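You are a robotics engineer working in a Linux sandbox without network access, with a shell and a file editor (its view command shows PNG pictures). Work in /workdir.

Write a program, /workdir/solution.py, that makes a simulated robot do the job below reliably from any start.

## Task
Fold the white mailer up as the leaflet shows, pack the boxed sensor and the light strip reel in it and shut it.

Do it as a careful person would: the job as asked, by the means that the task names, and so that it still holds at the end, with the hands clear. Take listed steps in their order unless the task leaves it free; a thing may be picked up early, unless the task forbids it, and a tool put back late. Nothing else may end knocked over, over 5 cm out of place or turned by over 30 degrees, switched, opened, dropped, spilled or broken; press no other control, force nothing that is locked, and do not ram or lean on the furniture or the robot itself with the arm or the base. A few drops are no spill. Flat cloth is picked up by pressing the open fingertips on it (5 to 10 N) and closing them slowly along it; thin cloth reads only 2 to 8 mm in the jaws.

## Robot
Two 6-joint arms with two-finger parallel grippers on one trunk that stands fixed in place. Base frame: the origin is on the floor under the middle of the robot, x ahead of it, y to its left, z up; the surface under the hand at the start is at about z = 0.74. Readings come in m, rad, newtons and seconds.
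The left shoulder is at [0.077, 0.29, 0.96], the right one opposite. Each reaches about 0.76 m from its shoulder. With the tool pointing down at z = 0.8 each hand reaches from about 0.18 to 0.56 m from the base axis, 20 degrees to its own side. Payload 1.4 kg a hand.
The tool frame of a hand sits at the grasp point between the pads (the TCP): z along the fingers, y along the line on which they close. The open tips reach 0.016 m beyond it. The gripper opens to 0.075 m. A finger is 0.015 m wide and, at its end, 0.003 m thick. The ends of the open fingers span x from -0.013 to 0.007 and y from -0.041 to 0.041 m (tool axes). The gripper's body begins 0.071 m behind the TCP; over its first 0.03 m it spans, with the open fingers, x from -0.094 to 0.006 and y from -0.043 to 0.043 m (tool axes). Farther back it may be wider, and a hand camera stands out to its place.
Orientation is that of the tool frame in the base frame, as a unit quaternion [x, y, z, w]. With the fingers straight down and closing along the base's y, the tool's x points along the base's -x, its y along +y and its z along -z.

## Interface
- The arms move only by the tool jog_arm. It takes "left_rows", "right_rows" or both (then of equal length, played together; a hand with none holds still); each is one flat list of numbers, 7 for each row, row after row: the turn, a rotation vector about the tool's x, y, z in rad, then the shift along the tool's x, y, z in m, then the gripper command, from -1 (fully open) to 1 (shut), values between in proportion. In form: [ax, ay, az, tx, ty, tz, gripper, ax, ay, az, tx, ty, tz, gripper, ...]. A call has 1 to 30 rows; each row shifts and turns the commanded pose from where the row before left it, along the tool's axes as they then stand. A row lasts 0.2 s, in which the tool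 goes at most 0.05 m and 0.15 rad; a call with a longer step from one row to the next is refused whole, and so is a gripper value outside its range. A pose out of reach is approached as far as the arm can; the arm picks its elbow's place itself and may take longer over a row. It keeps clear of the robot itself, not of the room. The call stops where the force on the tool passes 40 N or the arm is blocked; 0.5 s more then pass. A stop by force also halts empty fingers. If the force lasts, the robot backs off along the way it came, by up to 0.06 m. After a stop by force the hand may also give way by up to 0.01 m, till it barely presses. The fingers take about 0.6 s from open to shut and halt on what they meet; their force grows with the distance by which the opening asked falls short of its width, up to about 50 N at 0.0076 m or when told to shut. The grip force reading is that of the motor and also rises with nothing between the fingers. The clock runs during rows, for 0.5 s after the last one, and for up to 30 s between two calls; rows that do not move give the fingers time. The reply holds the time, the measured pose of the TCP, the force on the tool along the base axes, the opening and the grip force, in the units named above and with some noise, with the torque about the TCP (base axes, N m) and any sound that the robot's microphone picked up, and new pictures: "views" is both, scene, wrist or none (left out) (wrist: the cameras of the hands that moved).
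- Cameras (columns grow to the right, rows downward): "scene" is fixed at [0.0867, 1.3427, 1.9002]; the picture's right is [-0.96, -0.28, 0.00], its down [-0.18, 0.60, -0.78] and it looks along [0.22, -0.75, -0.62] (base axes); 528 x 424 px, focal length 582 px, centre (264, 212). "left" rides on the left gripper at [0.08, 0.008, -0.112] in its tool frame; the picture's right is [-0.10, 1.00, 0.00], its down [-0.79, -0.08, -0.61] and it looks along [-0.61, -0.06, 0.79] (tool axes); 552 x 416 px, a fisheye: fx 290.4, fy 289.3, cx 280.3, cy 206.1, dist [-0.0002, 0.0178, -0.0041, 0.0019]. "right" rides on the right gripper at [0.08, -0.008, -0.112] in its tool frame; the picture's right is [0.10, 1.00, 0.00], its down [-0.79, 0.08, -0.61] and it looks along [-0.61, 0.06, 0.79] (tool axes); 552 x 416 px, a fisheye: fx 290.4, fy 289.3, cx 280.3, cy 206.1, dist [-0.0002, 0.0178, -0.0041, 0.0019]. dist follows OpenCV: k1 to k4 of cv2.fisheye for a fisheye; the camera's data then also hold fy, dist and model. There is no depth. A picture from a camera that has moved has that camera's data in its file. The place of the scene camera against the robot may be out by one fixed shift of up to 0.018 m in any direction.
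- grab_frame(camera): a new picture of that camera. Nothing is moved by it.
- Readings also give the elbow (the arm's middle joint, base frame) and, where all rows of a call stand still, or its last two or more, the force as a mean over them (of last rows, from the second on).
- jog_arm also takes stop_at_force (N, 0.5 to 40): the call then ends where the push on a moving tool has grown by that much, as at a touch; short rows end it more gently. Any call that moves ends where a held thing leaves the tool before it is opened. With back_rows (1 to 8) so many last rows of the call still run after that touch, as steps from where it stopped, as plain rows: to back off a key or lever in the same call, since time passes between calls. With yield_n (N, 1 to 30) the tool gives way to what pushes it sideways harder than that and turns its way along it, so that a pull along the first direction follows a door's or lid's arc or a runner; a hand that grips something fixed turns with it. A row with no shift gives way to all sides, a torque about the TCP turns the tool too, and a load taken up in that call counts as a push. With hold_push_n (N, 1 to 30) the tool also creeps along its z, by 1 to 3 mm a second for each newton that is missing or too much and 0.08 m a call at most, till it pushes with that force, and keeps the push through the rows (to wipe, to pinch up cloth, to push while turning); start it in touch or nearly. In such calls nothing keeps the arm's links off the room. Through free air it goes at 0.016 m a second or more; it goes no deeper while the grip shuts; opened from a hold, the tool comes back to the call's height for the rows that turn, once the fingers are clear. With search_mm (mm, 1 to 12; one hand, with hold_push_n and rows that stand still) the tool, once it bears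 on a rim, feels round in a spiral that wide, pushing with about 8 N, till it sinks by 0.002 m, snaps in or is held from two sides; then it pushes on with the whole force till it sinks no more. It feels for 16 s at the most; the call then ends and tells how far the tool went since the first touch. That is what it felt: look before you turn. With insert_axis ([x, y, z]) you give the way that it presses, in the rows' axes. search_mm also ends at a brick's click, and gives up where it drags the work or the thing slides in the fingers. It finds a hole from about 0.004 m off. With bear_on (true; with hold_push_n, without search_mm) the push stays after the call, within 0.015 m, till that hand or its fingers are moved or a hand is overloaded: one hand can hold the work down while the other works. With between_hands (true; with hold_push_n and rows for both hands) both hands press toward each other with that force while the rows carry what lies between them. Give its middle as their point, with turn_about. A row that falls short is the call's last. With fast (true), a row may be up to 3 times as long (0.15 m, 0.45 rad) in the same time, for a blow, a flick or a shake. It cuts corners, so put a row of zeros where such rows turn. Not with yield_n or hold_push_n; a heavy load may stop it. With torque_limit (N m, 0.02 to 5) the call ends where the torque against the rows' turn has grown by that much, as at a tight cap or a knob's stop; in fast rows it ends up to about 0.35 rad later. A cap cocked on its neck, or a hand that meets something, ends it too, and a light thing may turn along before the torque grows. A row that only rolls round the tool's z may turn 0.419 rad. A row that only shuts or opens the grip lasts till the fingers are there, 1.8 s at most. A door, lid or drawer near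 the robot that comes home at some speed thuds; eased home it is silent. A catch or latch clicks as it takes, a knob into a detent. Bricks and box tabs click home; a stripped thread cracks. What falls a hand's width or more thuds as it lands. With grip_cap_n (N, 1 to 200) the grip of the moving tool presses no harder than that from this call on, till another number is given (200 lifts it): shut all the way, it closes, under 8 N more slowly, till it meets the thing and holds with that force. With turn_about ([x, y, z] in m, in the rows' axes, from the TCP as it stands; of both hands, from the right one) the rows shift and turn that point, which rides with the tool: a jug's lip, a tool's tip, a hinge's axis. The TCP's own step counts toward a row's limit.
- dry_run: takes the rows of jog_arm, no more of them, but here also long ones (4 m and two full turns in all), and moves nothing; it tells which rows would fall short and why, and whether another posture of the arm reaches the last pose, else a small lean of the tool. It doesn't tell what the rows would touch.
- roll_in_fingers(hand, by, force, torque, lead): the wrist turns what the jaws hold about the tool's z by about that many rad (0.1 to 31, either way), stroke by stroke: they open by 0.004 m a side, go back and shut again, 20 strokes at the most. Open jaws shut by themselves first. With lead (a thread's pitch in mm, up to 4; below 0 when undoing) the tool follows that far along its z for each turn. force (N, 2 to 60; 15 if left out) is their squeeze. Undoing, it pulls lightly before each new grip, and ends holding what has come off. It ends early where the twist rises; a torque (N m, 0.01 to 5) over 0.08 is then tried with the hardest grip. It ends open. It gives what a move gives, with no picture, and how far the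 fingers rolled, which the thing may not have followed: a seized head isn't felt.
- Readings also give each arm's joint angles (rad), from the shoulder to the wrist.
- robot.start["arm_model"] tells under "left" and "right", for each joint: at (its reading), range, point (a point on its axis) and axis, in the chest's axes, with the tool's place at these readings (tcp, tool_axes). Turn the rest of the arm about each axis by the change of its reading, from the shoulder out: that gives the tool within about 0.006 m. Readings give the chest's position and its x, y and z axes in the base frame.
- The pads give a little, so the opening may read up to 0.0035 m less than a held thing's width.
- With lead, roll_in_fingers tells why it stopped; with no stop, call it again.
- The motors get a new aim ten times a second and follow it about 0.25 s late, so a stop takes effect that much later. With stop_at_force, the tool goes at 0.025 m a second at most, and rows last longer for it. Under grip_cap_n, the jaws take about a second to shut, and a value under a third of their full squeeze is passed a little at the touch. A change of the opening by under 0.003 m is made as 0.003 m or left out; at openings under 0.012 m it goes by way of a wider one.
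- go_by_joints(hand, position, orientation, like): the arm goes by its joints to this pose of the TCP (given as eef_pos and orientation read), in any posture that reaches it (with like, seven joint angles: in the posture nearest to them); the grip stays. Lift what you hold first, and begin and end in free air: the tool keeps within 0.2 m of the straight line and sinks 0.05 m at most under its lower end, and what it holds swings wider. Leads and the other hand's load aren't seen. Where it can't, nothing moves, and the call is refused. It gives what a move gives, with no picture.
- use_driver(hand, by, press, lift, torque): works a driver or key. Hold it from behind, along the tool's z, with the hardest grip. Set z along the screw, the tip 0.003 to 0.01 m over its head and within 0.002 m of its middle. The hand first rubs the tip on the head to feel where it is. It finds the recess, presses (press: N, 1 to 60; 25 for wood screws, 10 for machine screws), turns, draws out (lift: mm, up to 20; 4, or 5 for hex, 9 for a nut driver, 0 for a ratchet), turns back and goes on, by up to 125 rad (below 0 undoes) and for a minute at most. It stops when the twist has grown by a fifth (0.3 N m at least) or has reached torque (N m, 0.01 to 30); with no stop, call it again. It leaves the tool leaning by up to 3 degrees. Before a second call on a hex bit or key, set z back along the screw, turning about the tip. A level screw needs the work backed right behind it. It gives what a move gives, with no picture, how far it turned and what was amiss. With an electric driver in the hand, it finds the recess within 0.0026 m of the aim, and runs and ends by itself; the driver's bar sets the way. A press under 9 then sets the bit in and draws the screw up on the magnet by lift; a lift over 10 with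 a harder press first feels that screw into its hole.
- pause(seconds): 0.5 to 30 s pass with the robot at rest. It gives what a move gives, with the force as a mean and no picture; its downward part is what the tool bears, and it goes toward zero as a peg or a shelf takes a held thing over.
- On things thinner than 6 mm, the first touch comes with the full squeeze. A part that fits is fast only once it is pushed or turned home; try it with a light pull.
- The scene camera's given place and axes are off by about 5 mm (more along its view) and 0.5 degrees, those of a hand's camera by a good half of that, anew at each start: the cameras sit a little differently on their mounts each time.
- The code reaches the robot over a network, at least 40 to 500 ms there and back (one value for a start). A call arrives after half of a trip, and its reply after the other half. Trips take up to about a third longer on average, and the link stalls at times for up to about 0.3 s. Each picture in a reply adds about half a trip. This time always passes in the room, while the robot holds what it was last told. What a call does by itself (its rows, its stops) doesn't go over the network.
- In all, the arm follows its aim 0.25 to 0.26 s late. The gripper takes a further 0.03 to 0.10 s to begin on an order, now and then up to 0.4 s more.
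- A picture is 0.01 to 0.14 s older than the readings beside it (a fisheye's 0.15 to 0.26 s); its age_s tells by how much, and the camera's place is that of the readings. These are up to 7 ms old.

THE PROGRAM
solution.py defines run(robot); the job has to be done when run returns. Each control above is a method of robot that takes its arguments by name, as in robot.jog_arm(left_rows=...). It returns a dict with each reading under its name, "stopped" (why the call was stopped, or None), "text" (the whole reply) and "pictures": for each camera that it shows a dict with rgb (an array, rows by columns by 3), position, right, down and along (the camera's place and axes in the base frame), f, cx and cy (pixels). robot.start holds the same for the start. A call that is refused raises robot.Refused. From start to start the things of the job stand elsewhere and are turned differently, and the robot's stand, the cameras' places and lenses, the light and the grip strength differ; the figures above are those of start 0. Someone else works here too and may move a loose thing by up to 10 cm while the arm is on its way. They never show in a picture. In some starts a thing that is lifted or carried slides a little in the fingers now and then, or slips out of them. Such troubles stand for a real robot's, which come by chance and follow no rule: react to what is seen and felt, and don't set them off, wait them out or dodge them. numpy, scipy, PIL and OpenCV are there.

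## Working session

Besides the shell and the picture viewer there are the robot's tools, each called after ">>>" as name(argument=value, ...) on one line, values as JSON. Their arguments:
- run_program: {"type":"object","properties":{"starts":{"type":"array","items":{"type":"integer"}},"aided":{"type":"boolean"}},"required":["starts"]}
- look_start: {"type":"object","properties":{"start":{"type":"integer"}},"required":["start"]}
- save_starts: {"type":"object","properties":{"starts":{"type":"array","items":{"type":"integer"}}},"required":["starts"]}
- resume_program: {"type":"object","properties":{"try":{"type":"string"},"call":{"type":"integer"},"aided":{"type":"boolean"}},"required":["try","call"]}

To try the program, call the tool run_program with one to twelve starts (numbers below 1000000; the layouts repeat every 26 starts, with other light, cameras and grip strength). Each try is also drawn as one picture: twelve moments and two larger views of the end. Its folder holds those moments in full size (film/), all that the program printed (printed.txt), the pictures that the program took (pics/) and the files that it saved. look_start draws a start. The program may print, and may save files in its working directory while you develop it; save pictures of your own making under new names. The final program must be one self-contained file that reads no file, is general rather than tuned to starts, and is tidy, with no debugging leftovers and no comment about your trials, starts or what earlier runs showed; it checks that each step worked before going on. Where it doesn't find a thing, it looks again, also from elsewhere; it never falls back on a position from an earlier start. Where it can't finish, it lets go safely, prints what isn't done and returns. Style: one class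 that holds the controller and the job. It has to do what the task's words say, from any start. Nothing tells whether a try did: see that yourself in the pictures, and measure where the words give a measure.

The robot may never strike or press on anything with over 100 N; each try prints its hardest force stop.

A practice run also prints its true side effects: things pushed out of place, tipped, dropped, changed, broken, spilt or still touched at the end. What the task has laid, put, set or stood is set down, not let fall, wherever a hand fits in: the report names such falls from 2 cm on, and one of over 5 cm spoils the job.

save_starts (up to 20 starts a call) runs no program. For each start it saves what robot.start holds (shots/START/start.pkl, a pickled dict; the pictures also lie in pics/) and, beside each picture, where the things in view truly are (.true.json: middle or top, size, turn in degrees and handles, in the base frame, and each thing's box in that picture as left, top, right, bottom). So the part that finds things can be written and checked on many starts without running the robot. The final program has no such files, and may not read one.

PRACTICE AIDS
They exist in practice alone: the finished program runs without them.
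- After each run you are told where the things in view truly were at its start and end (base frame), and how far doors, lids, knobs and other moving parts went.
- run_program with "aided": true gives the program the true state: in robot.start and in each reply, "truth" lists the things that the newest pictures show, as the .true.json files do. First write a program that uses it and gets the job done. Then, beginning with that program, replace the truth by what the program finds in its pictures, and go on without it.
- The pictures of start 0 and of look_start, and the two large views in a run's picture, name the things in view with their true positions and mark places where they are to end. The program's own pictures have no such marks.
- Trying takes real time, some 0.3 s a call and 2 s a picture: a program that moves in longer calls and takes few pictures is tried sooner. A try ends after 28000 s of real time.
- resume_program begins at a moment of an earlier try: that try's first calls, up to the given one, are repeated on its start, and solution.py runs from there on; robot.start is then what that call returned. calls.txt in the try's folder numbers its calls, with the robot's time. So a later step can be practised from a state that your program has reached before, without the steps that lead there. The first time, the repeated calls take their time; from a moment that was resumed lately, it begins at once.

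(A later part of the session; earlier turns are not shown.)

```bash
        self.move(s, (x, y, 2), force=-force * Z, rest=0)

    def pin(self, s, x, y, axes, force):
        """Holds flat card down with the shut fingertips."""
        self.point[s] = lowest_edge(axes)
        self.settle(s, [(x, y, 45), (x, y, 10)], axes, 0, tolerance=1.5)
        self.move(s, (x, y, 2), stride=4, rest=0)
        self.move(s, [(x, y, 2)] * 3, force=np.outer([0.2, 0.6, 1], -force * Z), rest=0)

    def land(self, s, place):
        """Sets the working point down on a level surface, and learns from the touch how high the hand truly is."""
        self.move(s, [place] * 2, force=[0 * Z, -7 * Z], stride=4)
        self.arrive(s, self.read_joints(s))
        tcp, axes, points, joints = self.true_arm(s)
        row = np.zeros((1, STATE_SIZE))
        row[0, ARM[s] + JOINTS] = np.cross(joints, tcp + axes @ self.point[s] - points)[:, 2] @ self.error_basis(s, self.last_posture[s])
        miss = place[2] - self.where(s)[2] - 0.1 * self.felt(s)[2]
        self.note("land", miss, self.felt(s))
        if self.felt(s)[2] > 3 and abs(miss) < 8:
            self.learn(row, [miss], 0.6)

    def let_go(self, s, rise=80):
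        """Takes the load off a hand that presses, and lifts it."""
        self.move(s, self.where(s) + np.outer([0, 6, rise], Z), force=(0, 0, 0), rest=0)

    def back_out(self, s, distance, gap=None):
        """Draws a hand back along its fingers."""
        self.move(s, self.where(s) - distance * self.axes(s)[:, 2], force=(0, 0, 0), jaws=gap, rest=0)

    def bench(self, lead):
        """The pose in which the mailer is worked on: square to the robot, its middle at least lead from the table's edge."""
        return np.array([max(np.clip(self.table_end - 297, 388, 402), self.table_edge + lead), 0, 0])

    def off(self, goal):
        """How far the mailer is from a pose, in units of what is still good enough."""
        return abs(np.r_[self.state[:2] - goal[:2], wrapped(self.state[2] - goal[2])] / [8, 15, 0.055]).max()

    def align(self, goal, grips):
        """Slides the blank to a pose."""
        for attempt in range(8):
            if self.off(goal) < 1 + attempt / 6:
                return
            self.drag(goal, grips)
            self.overview()
        raise Unfinished("the blank could not be slid into place")

    def drag(self, goal, choice):
        """Slides the blank toward a pose under a fingertip of each hand, as far as they reach with a choice of grips."""
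        origin, heading = self.frame()
        swing, shift = wrapped(goal[2] - self.state[2]), np.r_[goal[:2] - origin[:2], 0] @ heading
        axes = {s: heading.T @ tool(-s * 10, 8, s * 6) for s in HAND}

        def route(grip, share, count=4):
            return np.array([shift * part + turn(swing * part * Z) @ grip + 3 * Z for part in np.linspace(0, share, count)])

        def room(s, path):
            reach = min(self.margin(s, place + lift * Z, axes[s]) for place in path for lift in (-25, 60))
            return min(reach - 0.1, ((origin + path @ heading.T)[:, 0].min() - max(self.table_edge + 15, 310)) / 200)

        options = []
        for share in 1, 0.6, 0.35, 0.15:
            routes = [route(grip, share) for grip in choice]
            rooms = {s: [room(s, path) for path in routes] for s in HAND}
            for i, j in np.ndindex(len(choice), len(choice)):
                merit = min(rooms[1][i], rooms[-1][j], (((routes[i] - routes[j]) @ heading[1]).min() - 160) / 600)
                options.append((merit + share * (merit > 0), share, {1: choice[i], -1: choice[j]}))
        _, share, grips = max(options, key=lambda option: option[0])
        self.note("drag", _, share, *grips.values())
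        paths = {s: route(grips[s], share, int(share * (np.linalg.norm(shift) + 160 * abs(swing)) / 18) + 2) for s in HAND}
        self.hover({s: (paths[s][0] + 85 * Z, axes[s], 0) for s in HAND})
        self.point = {s: lowest_edge(axes[s]) for s in HAND}
        self.play({s: self.plan(s, paths[s][0] + 9 * Z) for s in HAND})
        self.play({s: self.plan(s, [paths[s][0]] * 3, force=np.outer([0, -3, -9], Z), stride=4) for s in HAND}, rest=0)
        first, extra = {s: self.where(s) for s in HAND}, {s: 4.5 * unit(paths[s][1] - paths[s][0]) for s in HAND}
        beyond = {s: 5 * unit(paths[s][-1] - paths[s][-2]) for s in HAND}
        for k in [*range(1, len(paths[1])), *[-1] * 6]:
            ahead = {s: paths[s][k] + first[s] - paths[s][0] + beyond[s] * (k < 0) for s in HAND}
            if k < 0 and max((ahead[s] - self.where(s)) @ unit(beyond[s]) for s in HAND) < 2:
                break
            if not self.play({s: self.plan(s, ahead[s], force=extra[s] - 9 * Z, stride=9) for s in HAND}, rest=0):
                break
            extra = {s: self.make_up(s, ahead[s], extra[s]) for s in HAND}
        last = {s: self.where(s) for s in HAND}
        self.play({s: self.plan(s, last[s] + np.outer([0, 8, 80], Z), force=(0, 0, 0)) for s in HAND}, rest=0)
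        last = {s: last[s] - 1.4 * beyond[s] for s in HAND}
        before, after = (complex(*(each[1] - each[-1])[:2]) for each in (first, last))
        turned = np.angle(after / before)
        moved = (last[1] + last[-1] - turn(turned * Z) @ (first[1] + first[-1])) / 2
        self.forget(POSE, [*(origin + heading @ moved)[:2], wrapped(self.state[2] + turned)], [10, 10, 0.08])
        self.note("expected", self.state[:2], np.degrees(self.state[2]))

    def pinch_up(self, s, edge, level, gap, lift):
        """Starts a fold: one fingertip presses inside the crease, the other pinches the free edge and lifts it."""
        hinge = s * X
        edge = np.add(edge, s * 4 * Y)
        self.point[s] = lowest_edge(level) + s * gap / 2 * Y
        self.settle(s, edge + 35 * Z, about(hinge, -3) @ level, gap, tolerance=2)
        self.look(s)
        self.settle(s, edge + 8 * Z, tolerance=1.2)
        self.move(s, [edge] * 2, force=[0 * Z, -6 * Z], stride=4, rest=0)
        roll = -3.0
        for _ in range(8):
            self.move(s, edge, about(hinge, roll) @ level, -25 * Z, stride=4, rest=0)
            share = 0.5 - self.torque(s) @ hinge / (25 * gap)
            self.note("share", roll, share, self.where(s), self.felt(s), trace=s)
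            if 0.62 < share < 0.9:
                break
            roll += np.clip(3.5 * (0.76 - share), -1.2, 1.8)
        self.set_jaws(s, gap - 24, 8.5, 5)
        self.point[s] = lowest_edge(level) - s * self.gap(s) / 2 * Y
        place = self.where(s) * [1, 1, 0] + 2 * Z
        self.note("gap", self.gap(s), place, roll, share)
        self.move(s, [place] * 3, [about(hinge, part) @ level for part in (roll + 2, 28, lift)], np.outer([-30, -30, -23], Z), swing=0.07)
        self.note("gap", self.gap(s), self.where(s), self.felt(s), peek=s)
        self.set_jaws(s, 75, rest=2)
        self.move(s, [place + 4 * Z, place + 45 * Z], [about(hinge, lift) @ level, about(hinge, 10) @ level], (0, 0, 0))

    def shovel(self, s, x, edge, crease, tilt, gap):
        """Slides the lower finger under a flap whose fold is started, and brings the upper one near its face."""
        axes = tool(0, tilt, s * 45)
        self.point[s] = lowest_edge(axes) + s * (gap / 2 + 3) * Y
        self.settle(s, [(x, s * (edge + 16), 35), (x, s * (edge + 13), 6)], axes, gap, tolerance=2)
        self.land(s, (x, s * (edge + 13), 0))
        self.move(s, (x, s * (edge + 13), 2), force=(0, 0, 0), rest=0)
        self.note("hover", self.where(s), self.felt(s))
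        self.follow(s, [(x, s * y, 2.5) for y in np.linspace(edge, crease + 25, 3)], axes, (0, -s * 1.5, 0.5), stride=6)
        self.point[s] = TIP + s * 4.5 * Y
        self.move(s, (x, s * (crease + 12), 9.5), force=(0, -s * 2, 0), jaws=9, stride=2)

    def assume(self, panel, degrees, spread=8.0):
        """Sets what a panel's angle should be after a step."""
        self.forget([ANGLE[panel]], np.radians(degrees), np.radians(spread))

    @staticmethod
    def until(done, trouble, tries=4):
        """Yields a try for as long as something is not done, and gives up when the tries are spent."""
        for attempt in range(tries):
            if done():
                return
            yield attempt
        if not done():
            raise Unfinished(trouble)

    def until_bent(self, panel, degrees, tries=4):
        """Yields a try for as long as a panel is not seen to stand at some angle or more."""
        name = panel if panel in MIDDLE_PANELS else f"{HAND[panel[1]]} {panel[0]}"
        return self.until(lambda: self.angle(panel) >= degrees, f"the {name} panel does not keep its fold", tries)

    def start_fold(self, panel):
        """Lifts the edge of a flap that lies flat far enough for a finger to get under it."""
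        s, (edge, tilt, gap, lift) = panel[1], STARTED[panel]
        level = tool(0, max(tilt, 15 * (self.angle("back") > 30)))
        for _ in self.until_bent(panel, 10, tries=5):
            self.hover({s: (np.add(edge, [0, -s * 32, 85]), level, gap)})
            self.pinch_up(s, edge, level, gap, lift)
            self.assume(panel, 17)
            self.see(s, {panel: (0, 45)})
E
cat > src/d_fold.py <<'E'

    # ---------------------------------------------------------------- the front and back walls

    def ear_path(self, angles, push=7.0):
        """Places, tool axes and forces with which the right jaws, holding the front ear, swing the front wall."""
        path = []
        for angle in angles:
            ear, slant = np.interp(angle, [0, 50], [45, 30]), np.interp(angle, [0, 20, 60], [10, 20, 45])
            place = self.on_card(("front ear", -1), (-95, -104, -1.5), {"front": angle, ("front ear", -1): ear})[0]
            path.append((place, about(Y, angle) @ tool(0, slant, ear - 90), push * about(Y, angle) @ Z))
        return zip(*path)

    def start_front(self):
        """Lifts the front wall by its ear, so that its edge stays off the table."""
        self.shovel(-1, -95, 141.5, 90, 10, 25)
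        self.point[-1] = TIP - 1.5 * Y
        self.set_jaws(-1, 0, 30, 4)
        self.note("gap", self.gap(-1), self.where(-1))
        self.follow(-1, *self.ear_path([8, 18, 30, 44, 56, 66]))
        self.note("peak", self.where(-1), peek=1)
        self.follow(-1, *self.ear_path([50, 34], push=1))
        self.assume("front", 28)
        self.assume(("front ear", -1), 20)
        self.set_jaws(-1, 16, rest=1)
        self.back_out(-1, 55, 25)

    def front_path(self, angles, push=None):
        """Places, tool axes and forces with which the shut right fingers swing the front wall.

        Up to half way they push on its free edge, which friction then carries up; farther on they push on its face.
        """
        path = []
        for angle in angles:
            axes = about(Y, -np.interp(angle, [40, 90, 140], [17, 5, -8])) @ tool(90, 28)
            edge, card = self.on_card("front", (-119, -55, -1.5), {"front": angle})
            face = self.on_card("front", (-106, -55, -5), {"front": angle})[0]
            depth = min(14, (edge[2] - 3) / -axes[2, 2])
            share, force = np.interp(angle, [75, 95], [0, 1]), push or np.interp(angle, [120, 145, 162], [4.5, 10, 20])
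            along = np.interp(angle, [20, 45, 70], [5.5, 3.5, 0]) * card[:, 0]
            path.append(((1 - share) * (edge + axes @ [0, 3.5 + depth / 7, depth]) + share * face, axes, force * card[:, 2] + along))
        return zip(*path)

    def crease_front(self):
        """Folds the front wall nearly onto the floor, from where it springs back to upright."""
        start = self.angle("front")
        angles = [start] + [angle for angle in (18, 25, 34, 46, 60, 74, 88, 104, 120, 134, 144, 152, 158, 162) if angle > start + 3]
        places, axes, forces = self.front_path(angles)
        self.point[-1] = lowest_edge(axes[0])
        self.settle(-1, [places[0] + [-8, 0, 50], places[0] - 8 * X], axes[0], 0, tolerance=2)
        self.move(-1, places[0], force=3 * X, stride=3, rest=0)
        self.follow(-1, places[1:], axes[1:], forces[1:], stride=6)
        self.robot.pause(seconds=2)
        self.note("peak", self.where(-1), peek=1)
        self.follow(-1, *self.front_path([150, 128, 104, 80], push=1))
        self.assume("front", 90)
        for s in HAND:
            self.assume(("front ear", s), -36, 12)
        self.move(-1, [self.where(-1) + [-10, 0, 50], (-60, -45, 130)], force=(0, 0, 0))

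    def fold_front(self):
        spans = {"front": (0, 110), ("front ear", -1): (-55, 45)}
        for _ in self.until_bent("front", 80):
            started = self.angle("front") > 14
            if not started:
                self.align(self.bench(112), FLAT_GRIPS)
                self.hover({1: self.aside(1)})
                self.start_fold(("front ear", -1))
            self.hover({1: ((20, 55, 85), tool(0, 8, 30), 0), -1: ((-95, -170, 90), tool(0, 10, -45), 25)})
            self.see(1)
            self.pin(1, 20, 25, tool(0, 8, 30), 28)
            if not started:
                self.start_front()
            self.hover({-1: ((-120, -100, 110), tool(60, 25), 0)})
            self.see(-1, spans)
            if self.angle("front") > 14:
                self.crease_front()
                self.see(-1, spans)
            self.let_go(1)

    def wing_path(self, angles, push=2.2):
        """Places, tool axes and forces with which the left jaws, as a fork round a wing of the lid, swing the back wall."""
        path = []
        for angle in angles:
            wing = np.interp(angle, [0, 10, 20, 40, 60, 80, 100, 130, 150], [45, 35, 25, 20, 15, 5, 0, -10, -16])
            slant = np.interp(angle, [0, 10, 20, 40, 60, 80, 140], [-25, -20, -10, 5, 15, 35, 45])
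            place = self.on_card(("wing", 1), (185, 96, -1.5), {"back": angle, "lid": 0, ("wing", 1): wing})[0]
            path.append((place, about(Y, -angle) @ tool(0, -slant, 90 - wing), push * about(Y, -angle) @ Z))
        return zip(*path)

    def start_back(self):
        """Lifts the back wall half way while the right hand holds the floor down, and keeps the wing in the left jaws."""
        self.start_fold(("wing", 1))
        self.hover({1: ((185, 170, 90), tool(0, 25, 45), 0), -1: ((-10, -20, 110), tool(0, 18), 75)})
        self.see(-1)
        self.press(-1, -10, -10, tool(0, 18), 20)
        self.shovel(1, 185, 136, 82, 25, 25)
        self.follow(1, *self.wing_path([3, 10, 20, 34, 50, 68, 84]))
        self.follow(1, *self.wing_path([66, 48], push=0.5))
        self.assume("back", 46)
        self.let_go(-1)

    def fork_wing(self):
        """Puts the left jaws round the wing of a back wall that is partly up."""
        (place,), (axes,), _ = self.wing_path([self.angle("back")])
        gap = np.interp(self.angle("back"), [15, 40], [40, 66])
        self.hover({1: (place + [0, 110, 30], axes, gap)})
        self.settle(1, [place - 60 * axes[:, 2], place], tolerance=3)
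        self.set_jaws(1, 9)

    def fold_back(self):
        """Folds the back wall far over, from where it springs back to nearly upright."""
        for _ in self.until_bent("back", 60):
            self.start_back() if self.angle("back") < 15 else self.fork_wing()
            self.hover({-1: ((0, -150, 75), tool(0, 10, -35), 0)})
            self.look(-1)
            self.pin(-1, 0, -149, tool(0, 10, -35), 28)
            self.follow(1, *self.wing_path([a for a in (48, 68, 88, 106, 122, 134, 143, 149) if a > self.angle("back") + 8]))
            self.note("peak", peek=-1)
            self.robot.pause(seconds=3)
            self.follow(1, *self.wing_path([130, 105, 80], push=0.7))
            self.assume("back", 76)
            self.assume(("wing", 1), 7)
            self.back_out(1, 65, 30)
            self.let_go(-1)
            self.hover({s: ((-15, s * 200, 140), tool(0, 12, s * 30), 0) for s in HAND})
            self.see(1, {"back": (0, 110), ("wing", 1): (-30, 50)})

    # ---------------------------------------------------------------- the ears

    def back_ear_path(self, s, angles, push=2.5):
        """Places, tool axes and forces with which shut fingers swing a back ear in."""
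        path = []
        for angle in angles:
            share = np.clip(angle / 135, 0, 1)
            place, card = self.on_card(("back ear", s), (71, s * 130, -7), {("back ear", s): angle})
            path.append((place, tool(s * 15 * share, 38 * share, s * (43 - 15 * share)), push * card[:, 2]))
        return zip(*path)

    def fold_back_ear(self, s):
        start = self.angle(("back ear", s))
        places, axes, forces = self.back_ear_path(s, [start] + [a for a in (20, 42, 64, 86, 106, 124, 140, 152) if a > start + 8])
        clear = places[0] - 12 * unit(forces[0])
        self.hover({s: (clear - 70 * axes[0][:, 2] + 30 * Z, axes[0], 0)})
        self.settle(s, [clear - 30 * axes[0][:, 2], clear], tolerance=2)
        self.follow(s, places[1:], axes[1:], forces[1:])
        self.note("peak", peek=s)
        self.follow(s, *self.back_ear_path(s, [125, 98, 70], push=0.5))
        self.assume(("back ear", s), 76)
        self.assume("back", self.angle("back"))
        self.back_out(s, 90)

    def front_ear_path(self, s, angles, wall=None):
        """Places and tool axes of jaws that hold a front ear from above."""
        path = []
        for angle in angles:
            place, card = self.on_card(("front ear", s), (-93, s * 124, 0), {("front ear", s): angle, "front": wall or self.angle("front")})
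            path.append((place, card @ np.c_[-s * Y, -s * Z, X]))
        return zip(*path)

    def fold_front_ear(self, s):
        start = max(self.angle(("front ear", s)) + 20, -10)
        (place, _), (_, axes) = self.front_ear_path(s, [start, max(start, 22)])
        self.hover({s: (place - 70 * axes[:, 2], axes, 60)})
        self.settle(s, place, tolerance=2.5)
        self.set_jaws(s, 0, 20, 5)
        self.note("gap", self.gap(s))
        self.move(s, *self.front_ear_path(s, [a for a in range(30, 160, 18) if a > start], 87), swing=0.14, rest=4)
        self.note("peak", peek=-s)
        self.move(s, *self.front_ear_path(s, [135, 115], 87), swing=0.14, rest=0)
        self.move(s, *self.front_ear_path(s, [100, 85], 92), swing=0.14)
        self.assume(("front ear", s), 85)
        self.touched = True
        self.set_jaws(s, 30)
        self.move(s, self.where(s) + 60 * Z)

    def fold_ears(self, s):
        """Turns in both ears of one side while the other hand holds the blank down."""
        back, front = ("back ear", s), ("front ear", s)
        if self.angle(back) > 62 and self.angle(front) > 70:
            return
        self.hover({hand: ((-15, hand * 200, 140), tool(0, 12, hand * 30), 0) for hand in HAND})
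        self.see(-s)
        self.pin(-s, -15, -s * 149, tool(0, 12, -s * 32), 26)
        self.see(s, {front: (-55, 100)})
        for _ in self.until_bent(back, 62):
            self.fold_back_ear(s)
            self.see(s, {"back": (40, 100), back: (-10, 110)})
        for _ in self.until_bent(front, 70):
            self.fold_front_ear(s)
            self.see(s, {front: (-55, 110)})
        self.let_go(-s)

    # ---------------------------------------------------------------- the side walls

    def hold_by_ear(self, s):
        """Takes a back ear and presses it onto the floor, which holds the mailer with its back wall upright."""
        def place(wall, ear):
            return self.on_card(("back ear", s), (88, s * 127, 0), {"back": wall, ("back ear", s): ear})[0]

        for _ in range(3):
            self.hover({s: ((-20, s * 90, 140), tool(0, 22), 34)})
            self.see(s)
            wall = self.angle("back")
            start, axes = place(wall, self.angle(("back ear", s))), tool(0, np.interp(wall, [62, 92], [22, 38]))
            self.settle(s, [start - 70 * axes[:, 2], start], axes, tolerance=2.5)
            self.set_jaws(s, 0, 35, 5)
            self.note("gap", self.gap(s))
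            if self.gap(s) > 0.4:
                self.move(s, [place(80, 88), place(92, 88), place(92, 88)], tool(0, 38, -s * 3), [-X, -X - 4 * Z, -10 * Z], stride=8)
                self.assume("back", 85, 6)
                self.assume(("back ear", s), 92, 6)
                return
            self.release(s)
        raise Unfinished("the mailer could not be held by its ear")

    def hold_by_wall(self, s, x, z, tilt, goal):
        """Takes a finished side wall from above, slides the tray to a pose, and holds it down there."""
        axes, place = tool(0, tilt), np.array([x, s * 90, z])
        for _ in range(3):
            self.hover({s: (place + [-15, s * 10, 70], axes, 36)})
            self.see(s)
            self.settle(s, [place + [-8, 0, 45], place], tolerance=2)
            self.set_jaws(s, 0, 45, 5)
            self.note("gap", self.gap(s))
            if 5 < self.gap(s) < 14:
                place = self.where(s)
                if self.off(goal) > 1:
                    self.forget(POSE, goal, [4, 4, 0.04])
                self.move(s, [place] * 2, axes, [0 * Z, -10 * Z], stride=8, swing=0.05)
                return
            self.release(s)
        raise Unfinished("the mailer could not be held by its wall")

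    def release(self, s):
        """Lets go of the ear or wall that a hand holds."""
        self.move(s, self.where(s), force=(0, 0, 0), rest=0)
        self.set_jaws(s, 32)
        self.move(s, self.where(s) + [-20, 0, 70], rest=0)

    def side_path(self, s, angles, push=2.3):
        """Places, tool axes and forces with which the jaws, as a fork round the inner wall, swing the outer wall."""
        path = []
        for angle in angles:
            inner = np.interp(angle, [0, 40], [45, 10])
            place = self.on_card(("inner", s), (-5, s * 178, -1.5), {("outer", s): angle, ("top", s): 0, ("inner", s): inner})[0]
            path.append((place, tool(0, 15, s * (90 - angle - inner)), push * about(X, s * angle) @ Z))
        return zip(*path)

    def start_side(self, s):
        """Lifts the outer wall to upright, from where it springs back half way."""
        self.shovel(s, -5, 221, 164, 15, 45)
        self.follow(s, *self.side_path(s, [5, 14, 26, 42, 58, 74, 88]))
        self.note("peak", peek=-s)
        self.follow(s, *self.side_path(s, [66, 44], push=0.4))
        self.assume(("outer", s), 42)
        self.assume(("inner", s), 19)
        self.back_out(s, 75, 25)

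    def roll_path(self, s):
        """Places of the inner fingertip, tool axes, forces and openings for rolling the inner wall over and down.

        The stiff crease on top of the outer wall gives first only while the finger pushes close to it.
        """
        steps = [  # outer, top and inner angle, distance from the inner crease, lean, opening, force
            (self.angle(("outer", s)) - 14, 0, 20, 16, 68, 0, 0), (56, 2, 22, 15, 66, 0, 2), (72, 2, 22, 15, 60, 20, 2.2),
            (89, 4, 23, 15, 52, 45, 2.5), (90, 10, 28, 14, 48, 45, 6), (90, 20, 31, 14, 46, 45, 10), (90, 38, 31, 14, 45, 45, 12),
            (90, 56, 31, 14, 45, 45, 13), (90, 74, 31, 14, 45, 45, 13.5), (90, 90, 33, 14, 42, 45, 14), (90, 85, 40, 26, 36, 48, 6),
            (90, 85, 50, 38, 26, 46, 4), (90, 85, 66, 42, 14, 32, 3)]
        path = []
        for outer, top, inner, along, lean, gap, force in steps:
            top, inner = max(top, self.angle(("top", s))), max(inner, self.angle(("inner", s)))
            angles = {("outer", s): outer, ("top", s): top, ("inner", s): inner}
            place, card = self.on_card(("inner", s), (ROLL_X, s * (163 + along), -1.5), angles)
            path.append((place, tool(0, ROLL_TILT, s * lean), force * (card[:, 2] if top + inner < 100 else -Z), gap))
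        return zip(*path)

    def roll_side(self, s):
        places, axes, forces, gaps = self.roll_path(s)
        self.point[s] = TIP
        self.move(s, [(ROLL_X, s * 250, self.where(s)[2]), places[0] - 50 * axes[0][:, 2], places[0]], axes[0], jaws=0)
        self.follow(s, places[1:], axes[1:], forces[1:], gaps[1:], finger=-s)
        for gap, lean, y in (24, 8, 81), (18, 2, 84):
            self.point[s] = TIP - s * gap / 2 * Y
            self.move(s, (ROLL_X, s * y, 16), tool(0, ROLL_TILT, s * lean), -2 * Z, jaws=gap, stride=2, rest=0)

    def straddle_side(self, s):
        """Puts the open jaws over a side whose inner wall hangs down but is not locked."""
        self.hover({s: ((ROLL_X - 10, s * 80, 110), tool(0, ROLL_TILT), 66)})
        self.settle(s, [(ROLL_X, s * 80, 70), (ROLL_X, s * 80, 22)], tolerance=3, stride=15)
        self.move(s, (ROLL_X, s * 90, 18), jaws=24, stride=2)

    def squeeze_side(self, s):
        """Squeezes the inner wall against the outer one, which brings its tabs to their slots."""
        self.set_jaws(s, 0, 35, 5)
        self.note("squeezed", self.gap(s), self.where(s), side=s)
        self.point[s] = TIP
        place = self.where(s)
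        if self.gap(s) > 12:
            place[1:] = s * 88, place[2] + 4
            self.move(s, place, force=(0, 0, 0), rest=3)
            self.note("eased", self.gap(s), self.where(s), side=s)
        self.move(s, place, tool(0, ROLL_TILT, -s * 6), -12 * Z, swing=0.05, rest=2)
        self.note("leant", self.gap(s), self.where(s), side=s)
        self.move(s, place, force=-2 * Z)
        self.set_jaws(s, 26, rest=3)
        self.note("open", self.gap(s), self.where(s), side=s)
        for name, degrees in ("outer", 90), ("top", 78), ("inner", 101), ("front ear", 90), ("back ear", 90):
            self.assume((name, s), degrees, 3)
        self.move(s, [(ROLL_X, s * 90, 25), (ROLL_X, s * 90, 90)], tool(0, ROLL_TILT), (0, 0, 0), rest=2)

    def click_side(self, s):
        """Presses the tabs home from the top of the wall."""
        axes = tool(0, ROLL_TILT)
        self.point[s] = lowest_edge(axes)
        self.settle(s, (ROLL_X, s * 88, 75), axes, 0)
        self.move(s, (ROLL_X, s * 88, 68), stride=3, rest=0)
        self.move(s, [(ROLL_X, s * 88, 67)] * 3, force=np.outer([-6, -13, -20], Z), rest=2)
        self.note("pressed", self.where(s), side=s)
        self.let_go(s, 40)
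        self.assume(("top", s), 89, 3)
        self.assume(("inner", s), 90, 3)

    def fold_side(self, s):
        """Rolls one side over its ears until its tabs click home, while the other hand holds the mailer."""
        outer, top, inner = (("outer", s), ("top", s), ("inner", s))
        beside = (-5, s * 240, 110), tool(0, 15, s * 45), 25
        if s in self.locked:
            return
        if not self.locked:
            self.align(self.bench(62), SIDE_GRIPS)
        self.hover({s: beside})
        self.hold_by_wall(-s, -12, 35, 32, self.bench(62)) if -s in self.locked else self.hold_by_ear(-s)
        self.see(s)
        for _ in self.until(lambda: s in self.locked, f"the tabs of the {HAND[s]} side do not click home"):
            for _ in self.until_bent(outer, 25):
                self.start_fold(inner)
                self.hover({s: beside})
                self.start_side(s)
                self.see(s, {outer: (0, 95)})
            self.clicks = 0
            self.straddle_side(s) if self.angle(top) + self.angle(inner) > 135 else self.roll_side(s)
            self.squeeze_side(s)
            if self.look(s):
                self.click_side(s)
            if self.clicks:
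                self.locked.add(s)
            else:
                self.hover({s: beside})
                self.see(s, {outer: (20, 95), top: (0, 100), inner: (0, 110)})
        self.release(-s)
E
cat > src/g_run.py <<'E'

    # ---------------------------------------------------------------- the job

    def prepare(self):
        """Finds everything and clears the room that the blank needs."""
        if not any(self.survey(rise) for rise in (0, 50, -40)):
            raise Unfinished("the flat mailer is not to be seen")
        self.note("table", self.table_edge, self.table_end, *self.items.values())
        for name in ITEMS:
            self.make_room(name)

    def fold(self):
        self.fold_front()
        if self.angle("back") < 15:
            self.align(self.bench(62), SIDE_GRIPS)
            for s in -1, 1:
                self.hover({-s: self.aside(-s)})
                self.start_fold(("inner", s))
        self.fold_back()
        for s in -1, 1:
            self.fold_ears(s)
        for s in -1, 1:
            self.fold_side(s)

    def retire(self):
        """Lets go of everything and takes both hands out of the way."""
        for s in HAND:
            self.move(s, self.where(s), force=(0, 0, 0), rest=0)
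            self.set_jaws(s, min(max(self.gap(s) + 20, self.jaws[s]), 75))
            self.let_go(s, np.clip(130 - self.where(s)[2], 10, 90))
        for s in HAND:
            self.hover({s: self.aside(s)})

    def work(self):
        steps = [("finding the things", self.prepare), ("folding the mailer", self.fold), ("packing it", self.fill), ("shutting it", self.shut)]
        try:
            while steps:
                steps[0][1]()
                steps.pop(0)
        except (Unfinished, self.robot.Refused) as trouble:
            print(f"Stopped because {trouble}. Not done: {', '.join(name for name, _ in steps)}.")
        self.retire()


def run(robot):
    MailerJob(robot).work()
E
```

```text
(no output)
```

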